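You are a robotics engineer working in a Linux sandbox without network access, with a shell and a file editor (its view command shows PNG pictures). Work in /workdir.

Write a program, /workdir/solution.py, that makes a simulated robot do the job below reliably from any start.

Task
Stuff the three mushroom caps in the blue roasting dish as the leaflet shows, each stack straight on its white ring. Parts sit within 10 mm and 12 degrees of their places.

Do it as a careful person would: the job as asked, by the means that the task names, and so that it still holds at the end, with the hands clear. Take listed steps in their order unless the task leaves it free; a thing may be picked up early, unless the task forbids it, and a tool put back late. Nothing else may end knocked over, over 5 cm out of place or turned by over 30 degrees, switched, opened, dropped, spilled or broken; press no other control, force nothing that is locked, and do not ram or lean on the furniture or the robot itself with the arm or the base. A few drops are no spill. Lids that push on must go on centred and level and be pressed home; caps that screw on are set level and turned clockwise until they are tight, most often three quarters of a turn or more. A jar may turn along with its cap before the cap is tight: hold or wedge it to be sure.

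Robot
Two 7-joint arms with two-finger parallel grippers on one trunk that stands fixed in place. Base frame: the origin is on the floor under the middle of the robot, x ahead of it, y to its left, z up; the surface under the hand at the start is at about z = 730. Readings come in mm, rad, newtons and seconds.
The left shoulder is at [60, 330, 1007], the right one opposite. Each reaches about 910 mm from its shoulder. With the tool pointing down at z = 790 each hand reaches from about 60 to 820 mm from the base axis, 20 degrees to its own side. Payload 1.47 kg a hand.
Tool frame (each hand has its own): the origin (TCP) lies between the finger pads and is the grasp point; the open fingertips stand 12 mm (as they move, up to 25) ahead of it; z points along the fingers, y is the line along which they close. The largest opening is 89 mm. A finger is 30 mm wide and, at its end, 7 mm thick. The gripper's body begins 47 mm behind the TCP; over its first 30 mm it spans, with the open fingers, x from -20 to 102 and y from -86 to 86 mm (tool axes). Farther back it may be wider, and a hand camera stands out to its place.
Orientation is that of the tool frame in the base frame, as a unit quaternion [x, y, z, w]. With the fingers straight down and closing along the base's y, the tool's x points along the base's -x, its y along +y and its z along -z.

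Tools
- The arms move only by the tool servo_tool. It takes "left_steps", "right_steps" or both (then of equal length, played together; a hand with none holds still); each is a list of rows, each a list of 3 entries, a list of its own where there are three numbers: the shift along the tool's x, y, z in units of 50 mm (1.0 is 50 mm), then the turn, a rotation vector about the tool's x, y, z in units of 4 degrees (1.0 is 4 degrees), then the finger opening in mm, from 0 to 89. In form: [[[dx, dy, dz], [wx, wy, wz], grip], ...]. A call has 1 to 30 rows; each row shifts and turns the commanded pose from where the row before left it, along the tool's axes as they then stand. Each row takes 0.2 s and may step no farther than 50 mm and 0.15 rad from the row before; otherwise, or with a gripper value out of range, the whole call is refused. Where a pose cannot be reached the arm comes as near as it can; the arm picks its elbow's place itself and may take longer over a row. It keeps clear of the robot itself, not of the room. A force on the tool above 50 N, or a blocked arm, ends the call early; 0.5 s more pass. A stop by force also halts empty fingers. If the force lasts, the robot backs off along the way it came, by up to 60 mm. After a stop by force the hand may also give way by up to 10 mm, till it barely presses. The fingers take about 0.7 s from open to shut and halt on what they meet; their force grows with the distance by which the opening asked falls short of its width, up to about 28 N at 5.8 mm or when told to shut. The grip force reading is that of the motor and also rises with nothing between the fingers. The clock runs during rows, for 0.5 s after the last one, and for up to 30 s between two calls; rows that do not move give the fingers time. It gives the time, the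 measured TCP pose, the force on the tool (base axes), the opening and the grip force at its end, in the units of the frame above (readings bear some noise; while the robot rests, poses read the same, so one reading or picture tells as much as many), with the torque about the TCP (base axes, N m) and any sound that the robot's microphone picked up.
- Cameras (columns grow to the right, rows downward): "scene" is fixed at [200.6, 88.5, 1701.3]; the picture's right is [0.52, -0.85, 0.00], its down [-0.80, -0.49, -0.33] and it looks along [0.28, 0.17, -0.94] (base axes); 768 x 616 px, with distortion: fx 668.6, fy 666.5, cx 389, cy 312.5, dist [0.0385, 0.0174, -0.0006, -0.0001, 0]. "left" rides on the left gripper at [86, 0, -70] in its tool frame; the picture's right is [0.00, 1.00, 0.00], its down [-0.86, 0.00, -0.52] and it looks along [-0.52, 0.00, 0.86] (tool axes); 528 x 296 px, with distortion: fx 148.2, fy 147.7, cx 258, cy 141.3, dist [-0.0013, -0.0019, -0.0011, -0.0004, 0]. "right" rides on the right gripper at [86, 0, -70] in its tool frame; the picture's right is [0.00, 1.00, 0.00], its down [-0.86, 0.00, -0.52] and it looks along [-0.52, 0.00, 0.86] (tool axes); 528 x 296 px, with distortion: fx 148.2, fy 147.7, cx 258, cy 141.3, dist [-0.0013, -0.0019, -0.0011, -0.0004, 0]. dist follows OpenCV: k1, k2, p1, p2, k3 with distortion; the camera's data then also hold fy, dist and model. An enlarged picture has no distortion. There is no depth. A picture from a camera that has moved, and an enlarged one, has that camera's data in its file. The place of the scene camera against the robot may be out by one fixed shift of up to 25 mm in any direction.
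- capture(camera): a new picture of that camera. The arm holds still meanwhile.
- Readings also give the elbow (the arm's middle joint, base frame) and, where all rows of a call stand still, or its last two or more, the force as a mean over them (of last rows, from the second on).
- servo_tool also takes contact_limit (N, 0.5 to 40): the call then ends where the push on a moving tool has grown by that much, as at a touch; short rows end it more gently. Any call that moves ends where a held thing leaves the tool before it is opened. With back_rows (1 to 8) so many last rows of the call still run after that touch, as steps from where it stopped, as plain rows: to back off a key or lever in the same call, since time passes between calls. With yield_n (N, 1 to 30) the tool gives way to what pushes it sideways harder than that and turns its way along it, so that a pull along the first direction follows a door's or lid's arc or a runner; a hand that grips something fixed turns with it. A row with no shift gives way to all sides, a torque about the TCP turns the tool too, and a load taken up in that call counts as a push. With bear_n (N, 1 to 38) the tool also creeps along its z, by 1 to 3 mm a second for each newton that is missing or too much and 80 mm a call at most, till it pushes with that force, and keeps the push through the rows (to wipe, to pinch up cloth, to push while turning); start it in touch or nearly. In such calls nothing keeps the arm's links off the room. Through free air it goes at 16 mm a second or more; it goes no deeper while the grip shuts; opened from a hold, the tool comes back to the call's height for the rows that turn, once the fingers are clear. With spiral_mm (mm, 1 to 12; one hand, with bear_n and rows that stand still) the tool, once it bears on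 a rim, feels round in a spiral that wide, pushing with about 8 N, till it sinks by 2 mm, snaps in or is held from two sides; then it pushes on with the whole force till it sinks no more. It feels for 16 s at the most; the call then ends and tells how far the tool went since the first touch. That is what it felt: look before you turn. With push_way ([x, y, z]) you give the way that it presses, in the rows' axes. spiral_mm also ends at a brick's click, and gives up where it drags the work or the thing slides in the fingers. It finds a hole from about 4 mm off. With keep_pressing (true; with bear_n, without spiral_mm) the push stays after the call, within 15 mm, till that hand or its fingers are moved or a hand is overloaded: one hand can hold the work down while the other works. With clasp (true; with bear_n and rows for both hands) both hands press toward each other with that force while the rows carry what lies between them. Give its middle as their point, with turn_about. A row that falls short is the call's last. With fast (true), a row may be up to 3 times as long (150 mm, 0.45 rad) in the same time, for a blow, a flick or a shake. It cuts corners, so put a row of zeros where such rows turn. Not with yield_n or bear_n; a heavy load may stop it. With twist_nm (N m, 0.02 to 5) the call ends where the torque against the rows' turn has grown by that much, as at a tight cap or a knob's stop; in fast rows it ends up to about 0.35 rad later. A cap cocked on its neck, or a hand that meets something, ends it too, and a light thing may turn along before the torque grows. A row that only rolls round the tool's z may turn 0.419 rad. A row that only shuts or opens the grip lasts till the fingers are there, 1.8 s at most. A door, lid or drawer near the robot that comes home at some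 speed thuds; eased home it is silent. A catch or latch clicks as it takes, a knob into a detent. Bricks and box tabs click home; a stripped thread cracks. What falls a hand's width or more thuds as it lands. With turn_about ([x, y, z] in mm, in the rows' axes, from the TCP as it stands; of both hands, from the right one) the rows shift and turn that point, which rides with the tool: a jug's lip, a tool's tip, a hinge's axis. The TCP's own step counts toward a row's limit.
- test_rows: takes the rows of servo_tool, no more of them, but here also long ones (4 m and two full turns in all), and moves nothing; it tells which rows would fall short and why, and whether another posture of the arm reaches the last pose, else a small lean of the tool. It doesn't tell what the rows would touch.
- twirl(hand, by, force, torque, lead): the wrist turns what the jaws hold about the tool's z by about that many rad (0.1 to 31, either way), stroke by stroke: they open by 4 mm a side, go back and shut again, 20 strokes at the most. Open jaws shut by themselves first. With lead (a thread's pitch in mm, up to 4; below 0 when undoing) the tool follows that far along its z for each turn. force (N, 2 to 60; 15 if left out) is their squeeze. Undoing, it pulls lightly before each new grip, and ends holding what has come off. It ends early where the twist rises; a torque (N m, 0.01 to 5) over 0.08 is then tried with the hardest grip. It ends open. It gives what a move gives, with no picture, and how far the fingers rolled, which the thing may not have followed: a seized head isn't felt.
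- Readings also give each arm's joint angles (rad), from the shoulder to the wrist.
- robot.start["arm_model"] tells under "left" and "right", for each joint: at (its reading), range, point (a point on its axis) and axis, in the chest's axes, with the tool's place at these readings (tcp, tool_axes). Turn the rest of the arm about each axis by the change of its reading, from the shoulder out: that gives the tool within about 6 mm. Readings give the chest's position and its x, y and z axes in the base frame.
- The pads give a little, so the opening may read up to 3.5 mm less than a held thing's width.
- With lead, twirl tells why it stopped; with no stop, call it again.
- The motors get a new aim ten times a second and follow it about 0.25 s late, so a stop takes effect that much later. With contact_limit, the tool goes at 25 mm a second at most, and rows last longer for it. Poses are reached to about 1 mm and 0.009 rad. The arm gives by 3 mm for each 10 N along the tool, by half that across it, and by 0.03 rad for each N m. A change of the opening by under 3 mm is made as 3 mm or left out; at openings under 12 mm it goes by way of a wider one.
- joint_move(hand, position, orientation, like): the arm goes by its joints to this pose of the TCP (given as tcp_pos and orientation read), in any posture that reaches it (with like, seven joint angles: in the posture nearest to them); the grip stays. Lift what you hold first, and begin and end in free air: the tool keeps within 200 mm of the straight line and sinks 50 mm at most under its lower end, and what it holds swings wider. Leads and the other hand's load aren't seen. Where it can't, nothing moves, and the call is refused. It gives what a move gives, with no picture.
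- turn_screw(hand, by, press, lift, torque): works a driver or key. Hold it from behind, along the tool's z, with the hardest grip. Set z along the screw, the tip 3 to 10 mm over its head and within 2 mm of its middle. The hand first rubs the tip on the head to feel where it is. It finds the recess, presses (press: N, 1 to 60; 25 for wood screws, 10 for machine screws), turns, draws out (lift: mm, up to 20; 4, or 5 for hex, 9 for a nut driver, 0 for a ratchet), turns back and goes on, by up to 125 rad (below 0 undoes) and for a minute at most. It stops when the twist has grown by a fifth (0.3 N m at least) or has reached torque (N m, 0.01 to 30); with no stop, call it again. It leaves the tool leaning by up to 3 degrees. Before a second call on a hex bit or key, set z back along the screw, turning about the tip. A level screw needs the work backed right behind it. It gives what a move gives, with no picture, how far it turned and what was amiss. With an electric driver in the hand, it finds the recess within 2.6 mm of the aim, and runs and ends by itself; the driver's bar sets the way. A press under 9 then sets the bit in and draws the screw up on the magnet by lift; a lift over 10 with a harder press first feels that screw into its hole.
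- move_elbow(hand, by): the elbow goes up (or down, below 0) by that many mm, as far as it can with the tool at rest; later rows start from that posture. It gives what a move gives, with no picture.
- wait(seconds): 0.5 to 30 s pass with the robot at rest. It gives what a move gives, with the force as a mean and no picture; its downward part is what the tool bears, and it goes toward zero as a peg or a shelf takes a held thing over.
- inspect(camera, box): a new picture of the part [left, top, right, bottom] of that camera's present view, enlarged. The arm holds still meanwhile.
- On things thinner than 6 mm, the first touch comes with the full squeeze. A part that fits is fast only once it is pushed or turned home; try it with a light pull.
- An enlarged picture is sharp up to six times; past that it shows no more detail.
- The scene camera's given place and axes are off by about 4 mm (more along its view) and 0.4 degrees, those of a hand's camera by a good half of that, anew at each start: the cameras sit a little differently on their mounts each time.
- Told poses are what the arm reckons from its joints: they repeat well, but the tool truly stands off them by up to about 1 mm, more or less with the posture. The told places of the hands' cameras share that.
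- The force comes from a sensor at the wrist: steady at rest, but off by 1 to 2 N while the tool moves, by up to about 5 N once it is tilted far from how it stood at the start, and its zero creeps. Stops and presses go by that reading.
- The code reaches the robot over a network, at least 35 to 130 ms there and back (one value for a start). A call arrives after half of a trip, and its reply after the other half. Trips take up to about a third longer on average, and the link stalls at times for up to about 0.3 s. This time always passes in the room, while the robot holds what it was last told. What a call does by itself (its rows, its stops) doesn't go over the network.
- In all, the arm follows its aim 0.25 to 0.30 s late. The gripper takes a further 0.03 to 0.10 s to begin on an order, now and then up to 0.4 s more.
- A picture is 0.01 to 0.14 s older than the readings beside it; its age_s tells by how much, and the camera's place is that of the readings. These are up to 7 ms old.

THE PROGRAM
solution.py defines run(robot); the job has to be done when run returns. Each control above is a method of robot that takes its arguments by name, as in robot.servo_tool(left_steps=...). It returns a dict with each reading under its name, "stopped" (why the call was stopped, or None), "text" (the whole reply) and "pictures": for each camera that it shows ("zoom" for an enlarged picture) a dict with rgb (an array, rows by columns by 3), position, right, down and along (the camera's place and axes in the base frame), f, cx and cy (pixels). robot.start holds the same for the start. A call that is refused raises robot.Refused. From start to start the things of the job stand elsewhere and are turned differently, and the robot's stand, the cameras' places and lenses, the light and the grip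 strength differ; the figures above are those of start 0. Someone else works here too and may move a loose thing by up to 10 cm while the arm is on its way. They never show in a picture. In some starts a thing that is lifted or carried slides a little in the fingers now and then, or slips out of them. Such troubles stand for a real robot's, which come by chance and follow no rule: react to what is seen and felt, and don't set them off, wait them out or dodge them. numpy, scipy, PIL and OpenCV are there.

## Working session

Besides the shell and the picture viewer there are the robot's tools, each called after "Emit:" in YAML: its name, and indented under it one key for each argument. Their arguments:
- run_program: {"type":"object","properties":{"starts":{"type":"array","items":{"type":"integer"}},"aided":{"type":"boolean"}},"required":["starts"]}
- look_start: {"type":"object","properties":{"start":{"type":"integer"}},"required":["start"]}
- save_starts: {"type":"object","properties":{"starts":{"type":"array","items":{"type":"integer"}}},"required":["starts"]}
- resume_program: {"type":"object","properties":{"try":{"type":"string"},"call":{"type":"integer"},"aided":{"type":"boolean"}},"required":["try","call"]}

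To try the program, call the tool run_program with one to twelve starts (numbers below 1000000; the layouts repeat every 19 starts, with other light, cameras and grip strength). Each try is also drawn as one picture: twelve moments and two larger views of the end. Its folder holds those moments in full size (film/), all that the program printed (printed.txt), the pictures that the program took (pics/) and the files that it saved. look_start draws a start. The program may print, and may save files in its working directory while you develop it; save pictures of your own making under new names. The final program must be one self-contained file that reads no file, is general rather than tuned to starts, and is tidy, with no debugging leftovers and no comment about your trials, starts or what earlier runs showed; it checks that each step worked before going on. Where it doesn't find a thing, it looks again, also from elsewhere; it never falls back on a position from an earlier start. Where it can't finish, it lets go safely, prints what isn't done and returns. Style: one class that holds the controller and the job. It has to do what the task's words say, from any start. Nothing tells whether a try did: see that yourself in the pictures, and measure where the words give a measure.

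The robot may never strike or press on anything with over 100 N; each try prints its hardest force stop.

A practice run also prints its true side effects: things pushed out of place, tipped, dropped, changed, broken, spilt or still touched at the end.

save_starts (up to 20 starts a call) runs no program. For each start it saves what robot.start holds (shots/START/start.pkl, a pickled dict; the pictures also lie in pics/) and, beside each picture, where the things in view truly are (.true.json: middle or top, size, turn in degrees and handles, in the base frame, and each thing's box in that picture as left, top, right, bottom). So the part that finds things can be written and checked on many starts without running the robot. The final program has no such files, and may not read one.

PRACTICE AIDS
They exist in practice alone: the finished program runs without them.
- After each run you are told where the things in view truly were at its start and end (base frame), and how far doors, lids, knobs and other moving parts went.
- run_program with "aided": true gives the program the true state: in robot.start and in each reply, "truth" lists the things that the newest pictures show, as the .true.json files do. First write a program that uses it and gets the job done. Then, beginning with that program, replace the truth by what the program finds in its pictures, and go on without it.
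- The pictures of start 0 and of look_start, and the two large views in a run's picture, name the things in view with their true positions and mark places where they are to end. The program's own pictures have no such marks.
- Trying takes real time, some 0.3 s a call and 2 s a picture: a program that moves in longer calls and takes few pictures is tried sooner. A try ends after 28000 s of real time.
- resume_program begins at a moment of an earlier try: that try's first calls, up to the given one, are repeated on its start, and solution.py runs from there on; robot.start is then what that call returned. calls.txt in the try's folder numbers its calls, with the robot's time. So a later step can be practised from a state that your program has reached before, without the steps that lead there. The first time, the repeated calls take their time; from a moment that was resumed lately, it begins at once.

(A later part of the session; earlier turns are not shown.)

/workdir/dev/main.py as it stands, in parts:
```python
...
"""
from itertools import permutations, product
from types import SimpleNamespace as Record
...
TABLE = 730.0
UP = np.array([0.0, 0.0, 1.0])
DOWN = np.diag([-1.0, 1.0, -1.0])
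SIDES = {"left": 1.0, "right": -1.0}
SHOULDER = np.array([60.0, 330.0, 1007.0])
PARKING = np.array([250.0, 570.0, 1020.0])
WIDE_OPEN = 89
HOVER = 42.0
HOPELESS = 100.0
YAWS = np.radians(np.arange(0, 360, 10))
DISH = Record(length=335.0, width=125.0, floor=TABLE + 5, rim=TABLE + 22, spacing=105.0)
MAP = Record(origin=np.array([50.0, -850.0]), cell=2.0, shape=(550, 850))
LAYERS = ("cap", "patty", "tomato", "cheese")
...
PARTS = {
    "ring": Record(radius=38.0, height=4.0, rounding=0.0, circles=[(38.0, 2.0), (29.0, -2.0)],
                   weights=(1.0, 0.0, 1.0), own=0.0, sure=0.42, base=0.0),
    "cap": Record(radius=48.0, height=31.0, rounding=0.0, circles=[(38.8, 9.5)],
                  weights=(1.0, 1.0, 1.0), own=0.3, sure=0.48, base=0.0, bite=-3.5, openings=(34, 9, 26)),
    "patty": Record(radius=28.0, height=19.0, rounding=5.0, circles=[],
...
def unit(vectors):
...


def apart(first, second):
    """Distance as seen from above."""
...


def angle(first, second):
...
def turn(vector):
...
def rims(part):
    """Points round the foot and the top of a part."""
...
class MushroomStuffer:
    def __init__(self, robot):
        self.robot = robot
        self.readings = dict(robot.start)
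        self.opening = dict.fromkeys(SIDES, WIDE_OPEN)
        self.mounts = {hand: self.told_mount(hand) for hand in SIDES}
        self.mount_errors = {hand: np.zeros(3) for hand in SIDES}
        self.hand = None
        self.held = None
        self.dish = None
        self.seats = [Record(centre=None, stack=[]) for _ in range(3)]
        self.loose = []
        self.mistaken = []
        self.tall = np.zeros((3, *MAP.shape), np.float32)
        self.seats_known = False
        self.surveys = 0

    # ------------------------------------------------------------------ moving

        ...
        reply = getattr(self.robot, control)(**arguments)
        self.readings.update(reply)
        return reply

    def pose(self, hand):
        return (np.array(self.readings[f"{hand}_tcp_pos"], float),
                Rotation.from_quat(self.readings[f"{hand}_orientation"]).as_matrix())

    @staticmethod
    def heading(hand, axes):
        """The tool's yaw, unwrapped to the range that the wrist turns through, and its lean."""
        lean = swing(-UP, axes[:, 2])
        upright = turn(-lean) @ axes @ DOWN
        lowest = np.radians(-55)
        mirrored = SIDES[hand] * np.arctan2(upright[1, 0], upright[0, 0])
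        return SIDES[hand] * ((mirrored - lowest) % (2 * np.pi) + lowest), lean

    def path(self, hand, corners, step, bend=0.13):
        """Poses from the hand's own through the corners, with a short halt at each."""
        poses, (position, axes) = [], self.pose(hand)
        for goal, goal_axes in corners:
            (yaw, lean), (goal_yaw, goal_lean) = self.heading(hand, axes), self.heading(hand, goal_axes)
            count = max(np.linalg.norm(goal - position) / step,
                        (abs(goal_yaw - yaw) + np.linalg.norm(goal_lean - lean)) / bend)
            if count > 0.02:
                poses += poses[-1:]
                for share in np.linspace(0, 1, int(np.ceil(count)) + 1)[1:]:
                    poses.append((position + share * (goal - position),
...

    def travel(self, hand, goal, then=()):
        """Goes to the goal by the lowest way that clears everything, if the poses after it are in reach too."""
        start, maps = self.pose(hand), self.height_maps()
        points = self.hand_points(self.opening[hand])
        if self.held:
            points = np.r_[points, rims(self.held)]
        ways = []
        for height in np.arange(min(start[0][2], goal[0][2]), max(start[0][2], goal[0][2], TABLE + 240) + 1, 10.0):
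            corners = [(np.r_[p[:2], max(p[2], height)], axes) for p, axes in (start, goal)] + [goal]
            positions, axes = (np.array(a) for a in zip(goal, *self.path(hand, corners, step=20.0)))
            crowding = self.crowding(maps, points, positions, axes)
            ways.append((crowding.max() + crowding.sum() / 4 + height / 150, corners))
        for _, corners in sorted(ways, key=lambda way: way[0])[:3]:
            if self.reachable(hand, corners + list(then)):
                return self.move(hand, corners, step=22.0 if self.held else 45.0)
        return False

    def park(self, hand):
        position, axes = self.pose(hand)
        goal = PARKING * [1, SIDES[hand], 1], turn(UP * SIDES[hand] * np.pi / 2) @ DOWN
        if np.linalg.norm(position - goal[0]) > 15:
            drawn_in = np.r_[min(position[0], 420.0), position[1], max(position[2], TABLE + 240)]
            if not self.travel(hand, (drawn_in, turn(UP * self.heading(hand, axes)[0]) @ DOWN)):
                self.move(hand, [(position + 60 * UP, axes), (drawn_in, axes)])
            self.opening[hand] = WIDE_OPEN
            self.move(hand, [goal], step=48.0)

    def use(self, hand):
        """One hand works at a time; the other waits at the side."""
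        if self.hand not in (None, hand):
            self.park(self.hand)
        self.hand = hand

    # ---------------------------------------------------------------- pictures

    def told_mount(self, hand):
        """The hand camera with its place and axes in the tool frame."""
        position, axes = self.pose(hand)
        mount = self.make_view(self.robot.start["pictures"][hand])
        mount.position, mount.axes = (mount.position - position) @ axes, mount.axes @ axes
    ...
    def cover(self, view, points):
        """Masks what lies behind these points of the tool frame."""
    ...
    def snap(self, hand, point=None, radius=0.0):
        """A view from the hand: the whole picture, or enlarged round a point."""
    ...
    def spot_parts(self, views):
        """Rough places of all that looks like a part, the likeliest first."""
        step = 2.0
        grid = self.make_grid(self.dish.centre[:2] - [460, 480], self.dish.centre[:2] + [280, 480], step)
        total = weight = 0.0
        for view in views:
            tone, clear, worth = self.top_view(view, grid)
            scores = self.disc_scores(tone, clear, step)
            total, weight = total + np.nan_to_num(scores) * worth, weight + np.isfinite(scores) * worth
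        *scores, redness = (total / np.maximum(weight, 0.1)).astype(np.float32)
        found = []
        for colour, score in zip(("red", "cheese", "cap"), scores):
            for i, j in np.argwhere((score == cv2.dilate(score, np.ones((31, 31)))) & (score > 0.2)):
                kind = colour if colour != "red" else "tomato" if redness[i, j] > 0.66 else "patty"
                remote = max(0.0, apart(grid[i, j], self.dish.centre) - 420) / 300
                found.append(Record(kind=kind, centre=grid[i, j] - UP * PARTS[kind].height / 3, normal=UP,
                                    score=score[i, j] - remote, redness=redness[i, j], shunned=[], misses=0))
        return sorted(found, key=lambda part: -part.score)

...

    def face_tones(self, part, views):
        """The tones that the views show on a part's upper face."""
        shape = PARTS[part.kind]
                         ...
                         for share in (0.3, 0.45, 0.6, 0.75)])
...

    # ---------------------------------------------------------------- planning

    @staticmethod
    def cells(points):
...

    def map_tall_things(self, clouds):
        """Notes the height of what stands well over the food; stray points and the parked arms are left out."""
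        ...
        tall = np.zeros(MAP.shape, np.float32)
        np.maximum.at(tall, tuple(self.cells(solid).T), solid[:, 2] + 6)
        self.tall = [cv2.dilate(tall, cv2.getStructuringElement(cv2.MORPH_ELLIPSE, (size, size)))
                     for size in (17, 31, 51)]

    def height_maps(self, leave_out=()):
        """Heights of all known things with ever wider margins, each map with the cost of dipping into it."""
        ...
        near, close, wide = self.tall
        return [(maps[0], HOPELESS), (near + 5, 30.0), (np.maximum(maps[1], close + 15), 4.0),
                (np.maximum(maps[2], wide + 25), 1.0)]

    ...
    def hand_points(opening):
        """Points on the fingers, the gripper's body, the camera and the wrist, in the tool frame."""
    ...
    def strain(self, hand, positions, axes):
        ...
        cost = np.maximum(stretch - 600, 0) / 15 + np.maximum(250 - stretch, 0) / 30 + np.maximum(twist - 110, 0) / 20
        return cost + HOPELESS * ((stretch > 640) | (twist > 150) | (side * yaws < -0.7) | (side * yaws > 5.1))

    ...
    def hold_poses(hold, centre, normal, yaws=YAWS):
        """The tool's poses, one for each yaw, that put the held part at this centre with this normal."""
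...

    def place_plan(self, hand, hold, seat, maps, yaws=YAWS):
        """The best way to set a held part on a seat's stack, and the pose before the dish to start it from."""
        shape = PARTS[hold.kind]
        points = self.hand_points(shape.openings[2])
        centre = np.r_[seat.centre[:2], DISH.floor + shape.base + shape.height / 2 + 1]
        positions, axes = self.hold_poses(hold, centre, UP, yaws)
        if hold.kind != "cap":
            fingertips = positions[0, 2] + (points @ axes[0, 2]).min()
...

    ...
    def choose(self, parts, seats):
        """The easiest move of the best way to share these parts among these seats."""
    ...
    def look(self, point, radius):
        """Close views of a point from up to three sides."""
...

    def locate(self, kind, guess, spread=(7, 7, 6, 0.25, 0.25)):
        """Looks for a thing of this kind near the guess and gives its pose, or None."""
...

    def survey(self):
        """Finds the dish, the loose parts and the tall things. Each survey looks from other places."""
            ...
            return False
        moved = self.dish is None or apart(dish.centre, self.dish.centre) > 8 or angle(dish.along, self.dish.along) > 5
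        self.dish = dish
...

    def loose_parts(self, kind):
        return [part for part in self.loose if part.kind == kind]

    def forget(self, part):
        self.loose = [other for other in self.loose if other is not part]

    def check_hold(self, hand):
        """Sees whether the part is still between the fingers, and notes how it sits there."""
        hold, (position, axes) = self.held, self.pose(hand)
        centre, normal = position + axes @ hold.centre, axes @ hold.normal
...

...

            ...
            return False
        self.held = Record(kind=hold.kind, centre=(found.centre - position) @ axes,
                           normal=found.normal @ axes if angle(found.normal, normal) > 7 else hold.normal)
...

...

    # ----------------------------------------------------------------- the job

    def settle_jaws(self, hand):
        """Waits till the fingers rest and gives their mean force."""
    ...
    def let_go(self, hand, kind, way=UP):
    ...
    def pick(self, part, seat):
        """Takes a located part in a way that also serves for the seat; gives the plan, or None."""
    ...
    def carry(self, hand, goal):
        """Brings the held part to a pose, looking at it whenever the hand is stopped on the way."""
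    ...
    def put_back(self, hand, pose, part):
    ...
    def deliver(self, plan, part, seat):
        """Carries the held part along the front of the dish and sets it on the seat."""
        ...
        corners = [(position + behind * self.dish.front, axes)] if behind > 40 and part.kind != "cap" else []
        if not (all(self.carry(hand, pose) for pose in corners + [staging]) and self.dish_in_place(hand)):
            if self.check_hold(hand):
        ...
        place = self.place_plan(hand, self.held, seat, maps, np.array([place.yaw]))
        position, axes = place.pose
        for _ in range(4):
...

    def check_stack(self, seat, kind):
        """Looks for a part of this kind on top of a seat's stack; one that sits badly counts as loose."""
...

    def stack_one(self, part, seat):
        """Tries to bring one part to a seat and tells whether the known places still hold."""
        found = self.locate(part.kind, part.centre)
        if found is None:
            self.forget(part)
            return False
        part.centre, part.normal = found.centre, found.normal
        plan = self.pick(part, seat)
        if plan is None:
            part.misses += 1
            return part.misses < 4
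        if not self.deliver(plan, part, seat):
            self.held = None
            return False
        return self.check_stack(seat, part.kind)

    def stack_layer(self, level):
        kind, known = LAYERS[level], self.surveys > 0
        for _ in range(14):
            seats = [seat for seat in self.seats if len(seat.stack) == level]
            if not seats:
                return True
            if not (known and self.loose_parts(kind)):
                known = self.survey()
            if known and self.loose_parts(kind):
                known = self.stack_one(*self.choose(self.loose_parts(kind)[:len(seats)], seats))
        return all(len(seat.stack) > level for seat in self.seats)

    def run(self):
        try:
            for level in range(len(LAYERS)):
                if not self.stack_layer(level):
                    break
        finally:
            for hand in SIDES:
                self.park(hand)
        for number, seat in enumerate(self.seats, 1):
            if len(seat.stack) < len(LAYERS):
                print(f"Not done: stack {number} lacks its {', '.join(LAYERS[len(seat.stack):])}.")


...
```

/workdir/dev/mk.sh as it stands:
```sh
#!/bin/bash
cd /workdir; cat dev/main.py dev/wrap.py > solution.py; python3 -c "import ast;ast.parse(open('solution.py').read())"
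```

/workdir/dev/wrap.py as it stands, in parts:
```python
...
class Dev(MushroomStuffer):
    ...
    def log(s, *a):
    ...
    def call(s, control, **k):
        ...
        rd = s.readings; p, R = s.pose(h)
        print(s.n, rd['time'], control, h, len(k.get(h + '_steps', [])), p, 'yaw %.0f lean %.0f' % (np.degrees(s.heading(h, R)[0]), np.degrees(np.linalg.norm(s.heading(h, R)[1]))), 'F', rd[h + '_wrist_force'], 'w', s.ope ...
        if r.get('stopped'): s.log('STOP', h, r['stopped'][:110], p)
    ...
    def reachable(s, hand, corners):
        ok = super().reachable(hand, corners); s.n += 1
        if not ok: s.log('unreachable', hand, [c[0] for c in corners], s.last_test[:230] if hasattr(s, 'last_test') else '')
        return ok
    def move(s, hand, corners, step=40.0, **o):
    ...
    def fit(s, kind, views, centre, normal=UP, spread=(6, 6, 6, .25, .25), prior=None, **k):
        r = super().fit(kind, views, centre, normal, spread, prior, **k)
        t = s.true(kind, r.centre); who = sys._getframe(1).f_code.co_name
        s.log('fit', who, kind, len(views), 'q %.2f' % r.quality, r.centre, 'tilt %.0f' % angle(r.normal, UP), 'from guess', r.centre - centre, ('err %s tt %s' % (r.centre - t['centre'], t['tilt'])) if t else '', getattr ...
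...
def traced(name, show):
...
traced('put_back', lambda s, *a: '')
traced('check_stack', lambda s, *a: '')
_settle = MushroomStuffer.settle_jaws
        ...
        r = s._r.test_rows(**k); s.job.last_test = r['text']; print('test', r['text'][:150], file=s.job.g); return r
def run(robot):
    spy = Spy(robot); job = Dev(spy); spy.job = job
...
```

View /tmp/a.png

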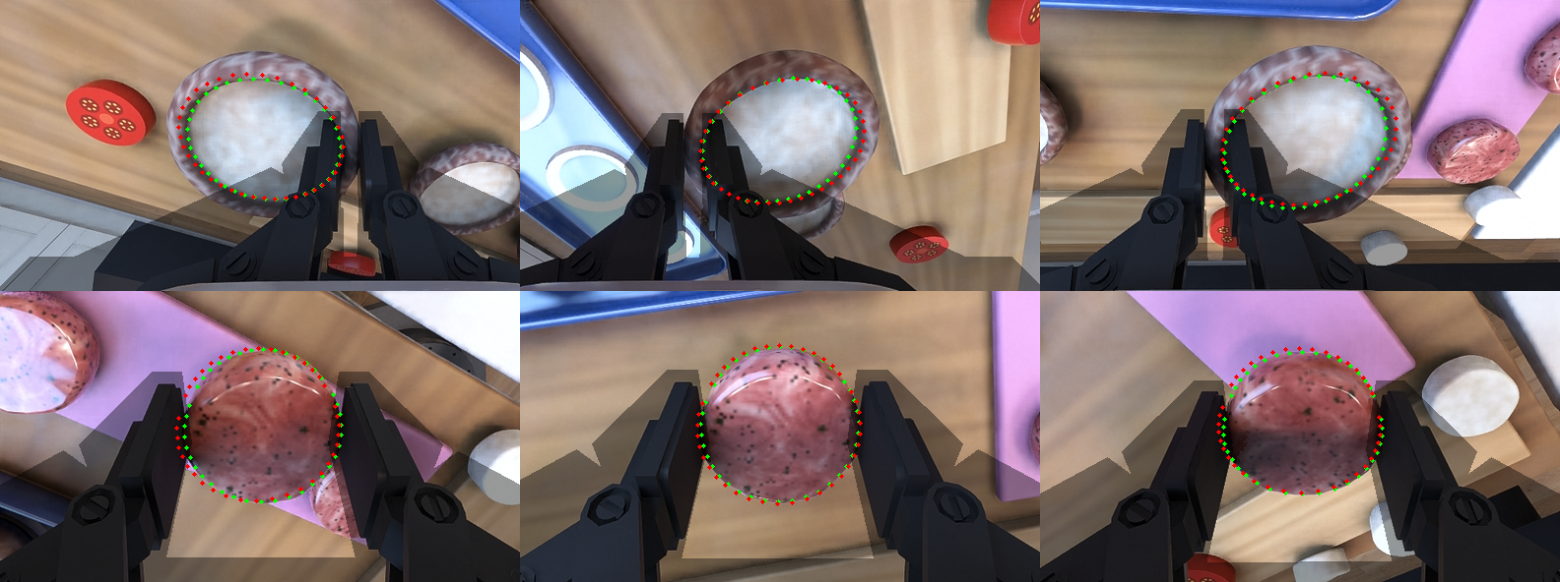

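```bash
cd /workdir; python3 - <<'E'
s=open('dev/main.py').read()
def between(a,b,new):
    global s
    i=s.index(a); j=s.index(b,i); s=s[:i]+new+s[j:]
def rep(a,b):
    global s
    assert s.count(a)==1,(a,s.count(a)); s=s.replace(a,b)

rep("PARKING = np.array([250.0, 570.0, 1020.0])\n","PARKING = np.array([250.0, 570.0, 1020.0])\nPARKED_JOINTS = [-0.9, -0.3, 0.0, 1.5, 0.0, 1.2, -2.5]\n")
between("    def travel(","    def use(",'''    def travel(self, hand, goal, then=()):
        """Goes to the goal by the lowest way that clears everything, if the poses after it are in reach too."""
        start, maps = self.pose(hand), self.height_maps()
        points = self.hand_points(self.opening[hand])
        if self.held:
            points = np.r_[points, rims(self.held)]
        ways = []
        for height in np.arange(min(start[0][2], goal[0][2]), max(start[0][2], goal[0][2], TABLE + 250) + 1, 10.0):
            corners = [(np.r_[p[:2], max(p[2], height)], axes) for p, axes in (start, goal)] + [goal]
            positions, axes = (np.array(a) for a in zip(goal, *self.path(hand, corners, step=15.0)))
            rising = (apart(positions, start[0]) < 1) & (abs(axes - start[1]).max((1, 2)) < 0.01)
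            crowding = self.crowding(maps, points, positions, axes) * ~rising
            if crowding.max() < HOPELESS:
                ways.append((crowding.max() + crowding.sum() / 5 + height / 150, height, corners))
        for _, _, corners in sorted(ways)[:2]:
            if self.reachable(hand, corners + list(then)):
                return self.move(hand, corners, step=22.0 if self.held else 45.0)
        return False

    def park(self, hand):
        """Draws the hand in and to its side, and sets the elbow upright there."""
        position, axes = self.pose(hand)
        goal, goal_axes = PARKING * [1, SIDES[hand], 1], turn(UP * SIDES[hand] * np.pi / 2) @ DOWN
        if np.linalg.norm(position - goal) < 15:
            return
        upright, height = turn(UP * self.heading(hand, axes)[0]) @ DOWN, max(position[2], TABLE + 240)
        drawn_in = np.r_[np.clip(position[0], 330.0, 400.0), SIDES[hand] * max(SIDES[hand] * position[1], 0.0), height]
        if not self.travel(hand, (drawn_in, upright)):
            self.move(hand, [(np.r_[position[:2], height], axes)], step=20.0)
            self.move(hand, [(drawn_in, upright)], step=20.0, contact_limit=10.0)
        self.opening[hand] = WIDE_OPEN
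        self.move(hand, [(goal, goal_axes)], step=48.0)
        joints = np.array(self.readings[f"{hand}_joint angles"])
        if abs(joints - PARKED_JOINTS).max() > 0.6 and self.pose(hand)[0][2] > TABLE + 260:
            with suppress(self.robot.Refused):
                self.call("joint_move", hand=hand, position=goal.tolist(), like=PARKED_JOINTS,
                          orientation=Rotation.from_matrix(goal_axes).as_quat().tolist())

''')
rep("from itertools import","from contextlib import suppress\nfrom itertools import")
rep('''        np.maximum.at(tall, tuple(self.cells(solid).T), solid[:, 2] + 6)
        self.tall = [cv2.dilate(tall, cv2.getStructuringElement(cv2.MORPH_ELLIPSE, (size, size)))
                     for size in (17, 31, 51)]
''','''        np.maximum.at(tall, tuple(self.cells(solid).T), solid[:, 2] + 6)
        self.tall = [cv2.morphologyEx(cv2.dilate(tall, cv2.getStructuringElement(cv2.MORPH_ELLIPSE, (size, size))),
                                      cv2.MORPH_CLOSE, np.ones((1, 75))) for size in (15, 31, 51)]
''')
rep('''        return [(maps[0], HOPELESS), (near + 5, 30.0), (np.maximum(maps[1], close + 15), 4.0),
                (np.maximum(maps[2], wide + 25), 1.0)]''','''        return [(np.maximum(maps[0], near + 5), HOPELESS), (close + 15, 8.0), (maps[1], 4.0),
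                (np.maximum(maps[2], wide + 25), 1.0)]''')
rep('''        return cost + HOPELESS * ((stretch''','''        cost += np.maximum(-side * positions[:, 1] - 40, 0) / 40
        return cost + HOPELESS * ((stretch''')
between("    def face_tones(","    # ---------------------------------------------------------------- planning","")
rep("score=score[i, j] - remote, redness=redness[i, j], shunned=[], misses=0))","score=score[i, j] - remote, shunned=[], misses=0))")
rep('''    def place_plan(self, hand, hold, seat, maps, yaws=YAWS):
        """The best way to set a held part on a seat's stack, and the pose before the dish to start it from."""
        shape = PARTS[hold.kind]
        points = self.hand_points(shape.openings[2])
        centre = np.r_[seat.centre[:2], DISH.floor + shape.base + shape.height / 2 + 1]
        positions, axes = self.hold_poses(hold, centre, UP, yaws)
''','''    @staticmethod
    def place_of(kind, seat):
        """Where the middle of a part belongs: a patty in the cap's hollow, the rest over ring and stack alike."""
        below = seat.stack[-1].centre if seat.stack else seat.centre
        middle = below if kind == "patty" else (below + seat.centre) / 2
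        return np.r_[middle[:2], DISH.floor + PARTS[kind].base + PARTS[kind].height / 2]

    def place_plan(self, hand, hold, seat, maps, yaws=YAWS, shift=0.0):
        """The best way to set a held part on a seat's stack, and the pose before the dish to start it from."""
        points = self.hand_points(PARTS[hold.kind].openings[2])
        positions, axes = self.hold_poses(hold, self.place_of(hold.kind, seat) + shift + UP, UP, yaws)
''')
between("    def locate(","    def survey(",'''    def measure(self, kind, views, guess, spread):
        """The pose of a thing of this kind that the views show near the guess, or None."""
        if len(views) < 2:
            return None
        found = self.fit(kind, views, guess, spread=spread)
        if not found.sure or apart(found.centre, guess) > 9:
            found = max(found, self.fit(kind, views, found.centre, spread=spread), key=lambda one: one.quality)
        return found if found.sure and np.linalg.norm(found.centre - guess) < 55 else None

    def locate(self, kind, guess, spread=(7, 7, 6, 0.25, 0.25)):
        """Looks for a thing near the guess, and once more if it is at the edge of the pictures."""
        found = self.measure(kind, self.look(guess, PARTS[kind].radius), guess, spread)
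        if found and apart(found.centre, guess) > 18:
            return self.measure(kind, self.look(found.centre, PARTS[kind].radius), found.centre, spread)
        return found

''')
between("        moved = self.dish is None","    def loose_parts(",'''        if self.dish is None or apart(dish.centre, self.dish.centre) > 9 or angle(dish.along, self.dish.along) > 4:
            self.dish = dish
            for seat, index in zip(self.seats, (-1, 0, 1)):
                self.shift_seat(seat, dish.centre + index * DISH.spacing * dish.along)
        self.map_tall_things(clouds)
        found = self.spot_parts(views)
        self.sort_parts(found)
        if not all([self.read_seat(seat) for seat in self.seats if not seat.known]):
            return False
        self.sort_parts(found)
        return True

    @staticmethod
    def shift_seat(seat, centre):
        for part in seat.stack:
            part.centre = part.centre + (centre - seat.centre) * [1, 1, 0]
        seat.centre, seat.known = centre, False

    def read_seat(self, seat):
        """Sees what lies on top at a seat, from the part that is due there down to the bare ring."""
        due = [LAYERS[self.level]] if len(seat.stack) == self.level else []
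        kinds = due + [part.kind for part in seat.stack[::-1]] + ["ring"]
        seat.stack.append(Record(kind=kinds[0], centre=self.place_of(kinds[0], seat), normal=UP))
        views = self.look(seat.stack[-1].centre, PARTS[kinds[0]].radius + 8)
        seat.stack.pop()
        seat.astray = None
        for kind in kinds:
            below = Record(centre=seat.centre, stack=seat.stack[:max(0, (("ring",) + LAYERS).index(kind) - 1)])
            place = self.place_of(kind, below)
            found = self.measure(kind, views, place, (7, 7, 1, 0, 0) if kind == "ring" else (5, 5, 3, 0.12, 0.12))
            if found is None or found.centre[2] < place[2] - 6:
                continue
            if kind == "ring":
                seat.centre = found.centre
            elif kind not in due and not seat.known:
                self.shift_seat(seat, seat.centre + found.centre - seat.stack[len(below.stack)].centre)
            elif not self.sits_well(found, place, below):
                seat.astray = Record(**vars(found), shunned=[], misses=0)
                self.loose.append(seat.astray)
            seat.stack = below.stack + ([] if kind == "ring" or seat.astray else [found])
            seat.known = True
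            return True
        return False

    @staticmethod
    def sits_well(part, place, seat):
        """Whether a part is over the ring and the part below it, and has sunk to its height."""
        offset = max(apart(part.centre, other.centre) for other in [seat] + seat.stack[-1:])
        sunk = part.centre[2] < place[2] + 5.5
        return sunk and (part.kind == "patty" or (offset < 7.5 and angle(part.normal, UP) < 15))

    def sort_parts(self, found):
        """Keeps the likeliest of the spotted things, as many of each kind as are still to be stacked."""
        earlier, self.loose = self.loose, [seat.astray for seat in self.seats if seat.astray]
        for part in found:
            seated = any(apart(part.centre, seat.centre) < (25 if part.kind in ("patty", "tomato") else 40)
                         for seat in self.seats)
            twice = any(apart(part.centre, other.centre) < 32 for other in self.loose)
            false = sum(apart(part.centre, centre) < 15 for centre in self.empty_places) > 1
            covered = self.tall[0][tuple(self.cells(part.centre))] > TABLE
            wanted = sum(len(seat.stack) <= LAYERS.index(part.kind) for seat in self.seats)
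            if not (seated or twice or false or covered) and len(self.loose_parts(part.kind)) < wanted:
                self.loose.append(part)
                for other in earlier:
                    if other.kind == part.kind and apart(part.centre, other.centre) < 15:
                        part.shunned, part.misses = other.shunned, other.misses

''')
rep("        self.seats = [Record(centre=None, stack=[]) for _ in range(3)]\n","        self.seats = [Record(centre=None, stack=[], astray=None, known=False) for _ in range(3)]\n")
rep("        self.mistaken = []\n","        self.empty_places = []\n")
rep("        self.seats_known = False\n        self.surveys = 0\n","        self.surveys = 0\n        self.level = 0\n")
rep('''        self.loose = [other for other in self.loose if other is not part]
''','''        self.loose = [other for other in self.loose if other is not part]
        for seat in self.seats:
            if seat.astray is part:
                seat.astray = None
''')
between("        self.held = Record(kind=hold.kind, centre=(found","    # ----------------------------------------------------------------- the job",'''        # One picture tells the direction of the part far better than its distance.
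        centre = view.position + unit(found.centre - view.position) * np.linalg.norm(centre - view.position)
        self.held = Record(kind=hold.kind, centre=(centre - position) @ axes,
                           normal=found.normal @ axes if angle(found.normal, normal) > 15 else hold.normal)
        return True

    def seat_shift(self, hand, target):
        """How far off this hand sees the seat, past the held part; None if no seat is where it was measured."""
        view = self.snap(hand)
        self.cover(view, rims(self.held))
        for seat in sorted(self.seats, key=lambda seat: apart(seat.centre, target.centre)):
            top = seat.stack[-1] if seat.stack else Record(kind="ring", centre=seat.centre)
            centre = np.r_[top.centre[:2], self.place_of(top.kind, seat)[2]]
            found = self.fit(top.kind, [view], centre, spread=(3, 3, 0, 0, 0))
            if found.quality > 0.85 * PARTS[top.kind].sure and apart(found.centre, centre) < 6.5:
                return (found.centre - centre) * (0.7 if seat is target and found.sure else 0.0)
        return None

''')
between("        if not (all(self.carry(hand, pose)","        position, axes = place.pose",'''        shift = self.seat_shift(hand, seat) if all(self.carry(hand, pose) for pose in corners + [staging]) else None
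        if not self.check_hold(hand):
            return False
        if shift is None:
            self.put_back(hand, plan.pose, part)
            return False
        place = self.place_plan(hand, self.held, seat, maps, np.array([place.yaw]), shift)
''')
between("    def check_stack(","def run(robot)",'''    def stack_one(self, part, seat):
        """Tries to bring one part to a seat and tells whether the known places still hold."""
        found = self.locate(part.kind, part.centre)
        if found is None:
            self.empty_places.append(part.centre)
            self.forget(part)
            return False
        part.centre, part.normal = found.centre, found.normal
        plan = self.pick(part, seat)
        if plan is None:
            part.misses += 1
            return part.misses % 3 > 0
        delivered, self.held = self.deliver(plan, part, seat), None
        if not delivered:
            for other in self.seats:
                other.known = other.known and apart(other.centre, self.pose(plan.hand)[0]) > 90
            return False
        return self.read_seat(seat) and (len(seat.stack) > self.level or seat.astray is not None)

    def stack_all(self):
        """Works layer by layer, surveying anew after every surprise, and looks at each finished stack again."""
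        known, checked = False, False
        for _ in range(45):
            self.level = min(len(seat.stack) for seat in self.seats)
            if self.level == len(LAYERS):
                if checked:
                    return
                self.level -= 1
                known = checked = all([self.read_seat(seat) for seat in self.seats])
                if not known:
                    self.survey()
                continue
            checked = False
            seats = [seat for seat in self.seats if len(seat.stack) == self.level]
            parts = self.loose_parts(LAYERS[self.level])
            astray = [seat for seat in seats if seat.astray]
            if not (known and parts):
                if self.surveys == MOST_SURVEYS:
                    return
                known = self.survey()
            elif astray:
                known = self.stack_one(astray[0].astray, astray[0])
            else:
                known = self.stack_one(*self.choose(parts[:len(seats)], seats))

    def run(self):
        try:
            self.stack_all()
        except self.robot.Refused as refusal:
            print(f"The robot refused a call: {refusal}")
            if self.held:
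                position, axes = self.pose(self.hand)
                self.move(self.hand, [(position - 120 * UP, axes)], step=5.0, contact_limit=2.0)
                self.let_go(self.hand, self.held.kind)
        for hand in SIDES:
            self.park(hand)
        for number, seat in enumerate(self.seats, 1):
            if len(seat.stack) < len(LAYERS):
                print(f"Not done: stack {number} lacks its {', '.join(LAYERS[len(seat.stack):])}.")


''')
rep("HOPELESS = 100.0\n","HOPELESS = 100.0\nMOST_SURVEYS = 12\n")
open('dev/main.py','w').write(s)

s=open('dev/wrap.py').read()
rep("traced('check_stack', lambda s, *a: '')","traced('read_seat', lambda s, seat: (seat.centre, [p.kind for p in seat.stack], seat.known))")
rep("'elb', rd[h + '_elbow'],","'elb', rd[h + '_elbow'], 'J', np.round(rd[h + '_joint angles'], 1),")
rep("who = sys._getframe(1).f_code.co_name","who = sys._getframe(1).f_code.co_name; who = sys._getframe(2).f_code.co_name if who == 'measure' else who")
rep("s.last_test[:230] if","s.last_test[30:130] if")
rep("[c[0] for c in corners]","corners[2][0], 'J', np.round(s.readings[hand + '_joint angles'], 1)")
open('dev/wrap.py','w').write(s)
E
grep -n "def survey" -A32 dev/main.py | tail -14; grep -n "def deliver" -A32 dev/main.py
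```

```text
688-            self.mount_errors[hand] = self.mount_errors[hand] + np.median(errors, 0)
689-            seen = [self.hand_view(hand, *picture) for picture in pictures]
690-            clouds += [self.stereo(*pair) for pair in zip(seen[::2], seen[1::2])]
691-            views += seen
692-        dish = self.find_dish(views, middle[:2] - 400, middle[:2] + 400, 3.0)
693-        if dish is None:
694-            return False
695-        if self.dish is None or apart(dish.centre, self.dish.centre) > 9 or angle(dish.along, self.dish.along) > 4:
696-            self.dish = dish
697-            for seat, index in zip(self.seats, (-1, 0, 1)):
698-                self.shift_seat(seat, dish.centre + index * DISH.spacing * dish.along)
699-        self.map_tall_things(clouds)
700-        found = self.spot_parts(views)
701-        self.sort_parts(found)
891:    def deliver(self, plan, part, seat):
892-        """Carries the held part along the front of the dish and sets it on the seat."""
893-        hand, maps = plan.hand, self.height_maps(seat.stack)
894-        place = self.place_plan(hand, self.held, seat, maps)
895-        (position, axes), staging = self.pose(hand), place.staging
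896-        behind = (staging[0] - position) @ self.dish.front
897-        corners = [(position + behind * self.dish.front, axes)] if behind > 40 and part.kind != "cap" else []
898-        shift = self.seat_shift(hand, seat) if all(self.carry(hand, pose) for pose in corners + [staging]) else None
899-        if not self.check_hold(hand):
900-            return False
901-        if shift is None:
902-            self.put_back(hand, plan.pose, part)
903-            return False
904-        place = self.place_plan(hand, self.held, seat, maps, np.array([place.yaw]), shift)
905-        position, axes = place.pose
906-        for _ in range(4):
907-            if self.move(hand, [place.above], step=18.0):
908-                break
909-        self.move(hand, [(position + 8 * UP, axes)], step=6.0, contact_limit=3.0)
910-        for _ in range(3):
911-            self.move(hand, [(position - 3 * UP * (part.kind == "cap"), axes)], step=1.5, contact_limit=2.0)
912-            if "left the tool" not in (self.readings["stopped"] or ""):
913-                break
914-        self.let_go(hand, part.kind)
915-        return True
916-
917-    def stack_one(self, part, seat):
918-        """Tries to bring one part to a seat and tells whether the known places still hold."""
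919-        found = self.locate(part.kind, part.centre)
920-        if found is None:
921-            self.empty_places.append(part.centre)
922-            self.forget(part)
923-            return False
```

```bash
cd /workdir; cat > dev/ed.py <<'E'
class Ed:
    def __init__(e,f='/workdir/dev/main.py'): e.f=f; e.s=open(f).read()
    def between(e,a,b,new):
        i=e.s.index(a); j=e.s.index(b,i); e.s=e.s[:i]+new+e.s[j:]
    def rep(e,a,b):
        assert e.s.count(a)==1,(a,e.s.count(a)); e.s=e.s.replace(a,b)
    def save(e): open(e.f,'w').write(e.s)
E
python3 - <<'E'
import sys;sys.path.insert(0,'dev')
from ed import Ed
e=Ed()
e.rep("due = [LAYERS[self.level]] if len(seat.stack) == self.level else []","due = list(LAYERS[len(seat.stack):self.level + 1])")
e.rep("                self.level -= 1\n","")
e.rep('''        if not found.sure or np.linalg.norm(found.centre - centre) > 18:
            return False
''','''        if found.quality < PARTS[hold.kind].sure + 0.1 or np.linalg.norm(found.centre - centre) > 18:
            if self.settle_jaws(hand) < FELT:
                self.held = None
            return self.held is not None
''')
e.rep("if self.settle_jaws(hand) > 0.35:","if self.settle_jaws(hand) > FELT:")
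e.rep("HOPELESS = 100.0\n","HOPELESS = 100.0\nFELT = 0.35\n")
e.rep('''        self.loose.append(part)
        self.put_back(hand, plan.pose, part)
        return None
''','''        self.loose.append(part)
        if self.held:
            self.put_back(hand, plan.pose, part)
        return None
''')
e.rep('''        if not self.check_hold(hand):
            return False
        if shift is None:''','''        if not (self.held and self.check_hold(hand)):
            return False
        if shift is None:''')
e.rep('''        if self.carry(hand, (position + HOVER * part.normal, axes)):
            self.move(hand, [(position + 2 * part.normal, axes)], step=3.0, contact_limit=2.0)
        self.let_go(hand, part.kind, part.normal)
''','''        if self.carry(hand, (position + HOVER * part.normal, axes)):
            self.move(hand, [(position + 2 * part.normal, axes)], step=3.0, contact_limit=2.0)
            self.let_go(hand, part.kind, part.normal)
        elif self.held:
            self.set_down(hand)

    def set_down(self, hand):
        """Lowers the held part gently onto whatever is beneath it."""
        position, axes = self.pose(hand)
        room = (position + rims(self.held) @ axes.T)[:, 2].min() - TABLE
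        self.move(hand, [(position - room * UP, axes)], step=4.0, contact_limit=2.0)
        self.let_go(hand, self.held.kind)
''')
e.rep('''                position, axes = self.pose(self.hand)
                self.move(self.hand, [(position - 120 * UP, axes)], step=5.0, contact_limit=2.0)
                self.let_go(self.hand, self.held.kind)
''','''                self.set_down(self.hand)
''')
e.rep('''        delivered, self.held = self.deliver(plan, part, seat), None
        if not delivered:
            for other in self.seats:
                other.known = other.known and apart(other.centre, self.pose(plan.hand)[0]) > 90
            return False
''','''        if not self.deliver(plan, part, seat):
            for other in self.seats:
                other.known = False
            return False
''')
e.save()
E
dev/mk.sh
```

```text
(no output)
```

Emit:
run_program:
  starts: [0,1,5,10]
  aided: true

```text
start 0: the program ran to its end; ended at 879 s after 826 calls; force stops 0; side effects: none; picture: runs/018_start0/film.png
truly, at the start (base frame, mm): roasting dish middle [638.0, 213.0, 741.0], turned -93.0 degrees; mushroom cap middle [485.0, 366.0, 745.0], turned 91.0 degrees; lamb patty middle [464.0, -48.0, 747.0], turned 89.0 degrees; tomato slice middle [404.0, 467.0, 736.0], turned -14.0 degrees; goat cheese round middle [324.0, 52.0, 746.0], turned -164.0 degrees; mushroom cap middle [479.0, 202.0, 745.0], turned 126.0 degrees; lamb patty middle [547.0, -80.0, 747.0], turned 8.0 degrees; tomato slice middle [326.0, 220.0, 745.0], turned 149.0 degrees; goat cheese round middle [332.0, -21.0, 748.0], turned -52.0 degrees; mushroom cap middle [469.0, 58.0, 745.0], turned -175.0 degrees; lamb patty middle [644.0, -41.0, 747.0],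 turned -46.0 degrees; tomato slice middle [367.0, 134.0, 746.0], turned 140.0 degrees; goat cheese round middle [399.0, -100.0, 748.0], turned 163.0 degrees; lamb skewer middle [594.0, 487.0, 829.0], turned 90.0 degrees; topping board middle [367.0, 115.0, 735.0], turned -90.0 degrees; lamb skewer middle [658.0, 487.0, 829.0], turned 137.0 degrees
truly, at the end (base frame, mm): roasting dish middle [638.0, 213.0, 741.0], turned -93.0 degrees; mushroom cap middle [642.0, 321.0, 751.0], turned -119.0 degrees; lamb patty middle [640.0, 212.0, 759.0], turned 170.0 degrees; tomato slice middle [641.0, 321.0, 774.0], turned -14.0 degrees; goat cheese round middle [640.0, 213.0, 788.0], turned -166.0 degrees; mushroom cap middle [633.0, 105.0, 751.0], turned 138.0 degrees; lamb patty middle [626.0, 106.0, 758.0], turned 99.0 degrees; tomato slice middle [629.0, 106.0, 774.0], turned 152.0 degrees; goat cheese round middle [627.0, 107.0, 788.0], turned 26.0 degrees; mushroom cap middle [640.0, 211.0, 751.0], turned -146.0 degrees; lamb patty middle [641.0, 322.0, 759.0], turned 46.0 degrees; tomato slice middle [639.0, 213.0, 774.0], turned 155.0 degrees; goat cheese round middle [641.0, 319.0, 788.0], turned -107.0 degrees; mixing wheel middle [392.0, -375.0, 754.0], turned 90.0 degrees; lamb skewer middle [589.0, 551.0, 829.0], turned -176.0 degrees; lamb skewer middle [591.0, 613.0, 829.0], turned -82.0 degrees

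start 1: the program ran to its end; ended at 771 s after 735 calls; force stops 0; side effects: none; picture: runs/018_start1/film.png
truly, at the start (base frame, mm): roasting dish middle [695.0, 112.0, 741.0], turned -93.0 degrees; mushroom cap middle [544.0, 244.0, 745.0], turned 97.0 degrees; lamb patty middle [493.0, -162.0, 747.0], turned -76.0 degrees; tomato slice middle [417.0, 200.0, 746.0], turned 90.0 degrees; goat cheese round middle [383.0, -17.0, 748.0], turned 108.0 degrees; mushroom cap middle [543.0, 103.0, 745.0], turned 161.0 degrees; lamb patty middle [606.0, -156.0, 747.0], turned 164.0 degrees; tomato slice middle [385.0, 68.0, 746.0], turned 63.0 degrees; goat cheese round middle [373.0, -106.0, 746.0], turned -119.0 degrees; mushroom cap middle [520.0, -39.0, 745.0], turned -170.0 degrees; lamb patty middle [708.0, -188.0, 747.0], turned 39.0 degrees; tomato slice middle [506.0, 368.0, 736.0], turned 176.0 degrees; goat cheese round middle [364.0, -177.0, 743.0], turned -76.0 degrees; lamb skewer middle [644.0, 387.0, 829.0], turned 90.0 degrees; topping board middle [417.0, 15.0, 735.0], turned -90.0 degrees; lamb skewer middle [708.0, 388.0, 829.0], turned 137.0 degrees
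truly, at the end (base frame, mm): roasting dish middle [695.0, 112.0, 741.0], turned -93.0 degrees; mushroom cap middle [703.0, 219.0, 750.0], turned 4.0 degrees; lamb patty middle [696.0, 108.0, 758.0], turned -5.0 degrees; tomato slice middle [702.0, 218.0, 774.0], turned 70.0 degrees; goat cheese round middle [696.0, 111.0, 788.0], turned 167.0 degrees; mushroom cap middle [695.0, 109.0, 750.0], turned 131.0 degrees; lamb patty middle [702.0, 218.0, 758.0], turned -157.0 degrees; tomato slice middle [695.0, 109.0, 774.0], turned 80.0 degrees; goat cheese round middle [704.0, 219.0, 788.0], turned -2.0 degrees; mushroom cap middle [692.0, 6.0, 751.0], turned -49.0 degrees; lamb patty middle [692.0, 7.0, 758.0], turned 28.0 degrees; tomato slice middle [689.0, 5.0, 774.0], turned -153.0 degrees; goat cheese round middle [689.0, 3.0, 788.0], turned -107.0 degrees; mixing wheel middle [442.0, -475.0, 754.0], turned 90.0 degrees; spout cap middle [442.0, -390.0, 748.0], turned 90.0 degrees; drying board middle [487.0, -430.0, 739.0], turned -90.0 degrees

start 5: the program ran to its end; ended at 768 s after 711 calls; force stops 0; side effects: none; picture: runs/018_start5/film.png
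truly, at the start (base frame, mm): roasting dish middle [533.0, 56.0, 741.0], turned -95.0 degrees; mushroom cap middle [383.0, 203.0, 745.0], turned 79.0 degrees; lamb patty middle [393.0, -198.0, 747.0], turned 88.0 degrees; tomato slice middle [270.0, 182.0, 746.0], turned 30.0 degrees; goat cheese round middle [267.0, -95.0, 748.0], turned 90.0 degrees; mushroom cap middle [371.0, 62.0, 745.0], turned 153.0 degrees; lamb patty middle [476.0, -201.0, 747.0], turned 158.0 degrees; tomato slice middle [224.0, 92.0, 744.0], turned 175.0 degrees; goat cheese round middle [252.0, -160.0, 748.0], turned 8.0 degrees; mushroom cap middle [370.0, -89.0, 745.0], turned -170.0 degrees; lamb patty middle [559.0, -203.0, 747.0], turned -132.0 degrees; tomato slice middle [267.0, -16.0, 746.0], turned 140.0 degrees; goat cheese round middle [267.0, -227.0, 748.0], turned 90.0 degrees; shaker lid middle [377.0, -432.0, 766.0], turned 90.0 degrees; patty board middle [476.0, -201.0, 734.0], turned -92.0 degrees; shaker beaker middle [480.0, -530.0, 796.0], turned -90.0 degrees
truly, at the end (base frame, mm): roasting dish middle [533.0, 56.0, 741.0], turned -95.0 degrees; mushroom cap middle [523.0, -52.0, 750.0], turned 130.0 degrees; lamb patty middle [534.0, 53.0, 758.0], turned 67.0 degrees; tomato slice middle [522.0, -53.0, 774.0], turned 70.0 degrees; goat cheese round middle [524.0, -51.0, 788.0], turned 48.0 degrees; mushroom cap middle [532.0, 54.0, 751.0], turned -146.0 degrees; lamb patty middle [541.0, 162.0, 758.0], turned 58.0 degrees; tomato slice middle [541.0, 161.0, 774.0], turned 175.0 degrees; goat cheese round middle [542.0, 163.0, 788.0], turned 98.0 degrees; mushroom cap middle [543.0, 162.0, 750.0], turned 29.0 degrees; lamb patty middle [522.0, -53.0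, 758.0], turned 79.0 degrees; tomato slice middle [532.0, 55.0, 774.0], turned -140.0 degrees; goat cheese round middle [532.0, 55.0, 788.0], turned 58.0 degrees; mixing wheel middle [292.0, -525.0, 754.0], turned 90.0 degrees; sealing ring middle [377.0, -525.0, 750.0], turned 90.0 degrees; spout cap middle [292.0, -440.0, 748.0], turned 90.0 degrees

start 10: the program ran to its end; ended at 1035 s after 945 calls; force stops 0; side effects: none; picture: runs/018_start10/film.png
truly, at the start (base frame, mm): roasting dish middle [664.0, 72.0, 741.0], turned -91.0 degrees; mushroom cap middle [533.0, 185.0, 745.0], turned 91.0 degrees; lamb patty middle [530.0, -242.0, 746.0], turned -152.0 degrees; tomato slice middle [415.0, 132.0, 746.0], turned 158.0 degrees; goat cheese round middle [407.0, -98.0, 748.0], turned 88.0 degrees; mushroom cap middle [527.0, 40.0, 745.0], turned 178.0 degrees; lamb patty middle [634.0, -231.0, 747.0], turned -131.0 degrees; tomato slice middle [389.0, 236.0, 736.0], turned -32.0 degrees; goat cheese round middle [405.0, -164.0, 748.0], turned 88.0 degrees; mushroom cap middle [520.0, -89.0, 745.0], turned -170.0 degrees; lamb patty middle [832.0, -154.0, 739.0], turned 33.0 degrees; tomato slice middle [379.0, 8.0, 746.0], turned 3.0 degrees; goat cheese round middle [403.0, -230.0, 748.0], turned 88.0 degrees; patty board middle [600.0, -193.0, 734.0], turned -90.0 degrees; shaker lid middle [527.0, -432.0, 766.0], turned 90.0 degrees; spout cap middle [442.0, -440.0, 748.0], turned 90.0 degrees
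truly, at the end (base frame, mm): roasting dish middle [664.0, 72.0, 741.0], turned -91.0 degrees; mushroom cap middle [667.0, 177.0, 750.0], turned -170.0 degrees; lamb patty middle [661.0, -34.0, 758.0], turned 118.0 degrees; tomato slice middle [664.0, 73.0, 774.0], turned -142.0 degrees; goat cheese round middle [665.0, 176.0, 788.0], turned -142.0 degrees; mushroom cap middle [665.0, 74.0, 750.0], turned -121.0 degrees; lamb patty middle [666.0, 74.0, 758.0], turned -142.0 degrees; tomato slice middle [665.0, 177.0, 774.0], turned 29.0 degrees; goat cheese round middle [666.0, 71.0, 788.0], turned 58.0 degrees; mushroom cap middle [662.0, -33.0, 750.0], turned 137.0 degrees; lamb patty middle [666.0, 178.0, 758.0], turned 53.0 degrees; tomato slice middle [661.0, -34.0, 774.0], turned -84.0 degrees; goat cheese round middle [659.0, -34.0, 788.0], turned 123.0 degrees; mixing wheel middle [442.0, -525.0, 754.0], turned 90.0 degrees; spout cap middle [442.0, -440.0, 748.0], turned 90.0 degrees; drying board middle [487.0, -480.0, 739.0], turned -90.0 degrees
```

```bash
cd /workdir; cat > dev/summ.py <<'E'
import sys,glob,re
for f in sorted(glob.glob(f'/workdir/runs/{sys.argv[1]}/log.txt')):
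    print('==',f.split('/')[3]); L=open(f).read().split('\n'); sv=0; un=0
    for l in L:
        t=re.sub(r'\s+',' ',l)
        q=re.search(r' q ([-\d.]+)',t); q=float(q.group(1)) if q else None
        show=False
        if '> survey' in t: sv+=1; show=sv>1
        if 'unreachable' in t: un+=1; show=len(sys.argv)>2
        if re.search('STOP|SHORT|SOUND|Traceback|Error|< pick None|False|put_back None',t) and '> read_seat' not in t: show=True
        if 'changed by as much' in t and len(sys.argv)<=2: show=False
        if q is not None and q<.5: show=True
        if 'jaws' in t and re.search(r'force (0\.[0-3]|[2-9]\d\.)',t): show=True
        if show: print(t.replace('stopped in row','row').replace('; the commanded pose is now the measured one','')[:150])
    print('   surveys',sv,'unreachable',un,L[-2][:12])
E
python3 dev/summ.py '018_*'
```

```text
== 018_start0
 170 174.3 STOP left row 4 (left hand): the held thing left the tool [500.7 314. 822. ]
 171 174.3 fit check_hold cap 1 q 0.44 [503.2 353.6 783.8] tilt 12 from guess [-1.6 0.1 -8.5] err [ 9.2 -10.4 38.8] tt 0 
 175 178.9 jaws 9 9.2 force 0.03
 175 178.9 < deliver False cpu 0.1 
 175 178.9 < stack_one False cpu 0.6 
 175 178.9 > survey 
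 240 243.6 fit locate cap 3 q 0.22 [550.4 335.6 732. ] tilt 64 from guess [ 60.4 -26.4 -9.7] err [ 79.4 59.6 -13. ] tt 0 
 240 243.6 fit locate cap 3 q 0.30 [546.9 312.6 741.5] tilt 31 from guess [ -3.6 -23. 9.5] err [75.9 36.6 -3.5] tt 0 
 240 243.6 < stack_one False cpu 0.7 
 240 243.6 > survey 
 332 352.6 jaws 56 55.9 force 0.30
 389 425.1 jaws 56 55.9 force 0.32
 391 427.6 STOP left row 1 (left hand): the held thing left the tool [643.5 -42.3 765.2]
 499 546.2 STOP left row 3 (left hand): the held thing left the tool [637.6 213.3 801.7]
 623 671.7 fit check_hold cheese 1 q 0.42 [322.4 51.5 776. ] tilt 1 from guess [ -3.2 1.4 -10. ] err [-2.6 1.5 -9. ] tt 29 
 631 679.6 fit check_hold cheese 1 q 0.48 [533.7 216.3 812.1] tilt 9 from guess [ 5. -0.3 -1.1] err [ 5.7 0.3 -0.9] tt 31 
   surveys 3 unreachable 0  826  878.9 
== 018_start1
 167 169.6 STOP left row 6 (left hand): the held thing left the tool [562.2 -32.1 804.4]
 169 170.8 fit check_hold cap 1 q 0.27 [521.8 -43.7 774.3] tilt 13 from guess [ 1.9 -3. -13.3] err [-5.2 -5.7 29.3] tt 0 
 173 175.3 jaws 9 7.0 force 0.05
 173 175.3 < pick None cpu 0.3 
 347 364.6 fit check_hold patty 1 q 0.25 [ 610. -163.7 788.4] tilt 7 from guess [ 5.9 -6.7 -2.3] err [ 4. -8.7 41.4] tt 0 
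 351 369.1 jaws 56 56.0 force 0.10
 351 369.1 < pick None cpu 0.6 
 600 631.0 < pick None cpu 0.4 
 627 663.2 fit check_hold cheese 1 q 0.47 [ 374. -166.1 781.4] tilt 34 from guess [-2.7 -1.4 -0.4] err [1. 1.9 2.4] tt 18 
 635 670.8 fit check_hold cheese 1 q 0.49 [584. 7.7 808.3] tilt 13 from guess [ 3.5 0.3 -5.3] err [6. 1.7 0.3] tt 36 
   surveys 1 unreachable 0  735  771.2 
== 018_start10
 268 284.1 jaws 56 56.1 force 0.30
 326 357.0 jaws 56 56.1 force 0.25
 334 365.4 fit check_hold patty 1 q 0.26 [ 828.6 -154.2 781.6] tilt 4 from guess [-5.6 -1.3 0.6] err [-2.4 -1.2 42.6] tt 0 
 338 369.9 jaws 55 54.9 force 0.05
 338 369.9 < pick None cpu 0.5 
 361 393.7 fit check_hold patty 1 q 0.24 [ 826.8 -151.7 786.7] tilt 2 from guess [-6.1 -1.4 4.6] err [-4.2 0.3 47.7] tt 0 
 365 398.2 jaws 55 54.9 force 0.03
 365 398.2 < pick None cpu 0.6 
 795 863.5 STOP right row 6 (right hand): the held thing left the tool [543.4 -29.6 848.9]
 796 863.5 fit check_hold cheese 1 q 0.21 [541.4 -29.4 838.5] tilt 34 from guess [-2.5 -0.1 9.9] err [-6.6 11.6 93.5] tt 157 
 800 868.1 jaws 37 37.2 force 0.08
 800 868.1 < deliver False cpu 0.2 
 800 868.1 < stack_one False cpu 1.7 
 800 868.1 > survey 
 842 924.2 fit read_seat cheese 3 q 0.46 [667.6 -30.9 795.3] tilt 9 from guess [5. 2.2 7.3] err [ 1.6 -101.9 7.3] tt 0 
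 842 924.2 fit read_seat cheese 3 q 0.46 [667.8 -30.7 795.3] tilt 9 from guess [0.2 0.2 0. ] err [ 1.8 -101.7 7.3] tt 0 
   surveys 2 unreachable 0  946 1035.2 
== 018_start5
 93 102.6 fit seat_shift ring 1 q 0.49 [523. -48.9 737. ] tilt 0 from guess [0.8 0.6 0. ] err [-0.8 -0.3 0. ] tt 0 
 238 271.7 fit check_hold patty 1 q 0.40 [ 481.3 -195.4 787.5] tilt 11 from guess [ 7.1 5. -1.6] err [ 6.3 4.6 40.5] tt 0 
 242 276.2 jaws 56 56.2 force 0.05
 242 276.2 < pick None cpu 0.4 
 263 297.6 jaws 56 56.2 force 0.30
   surveys 1 unreachable 0  711  768.4 
```

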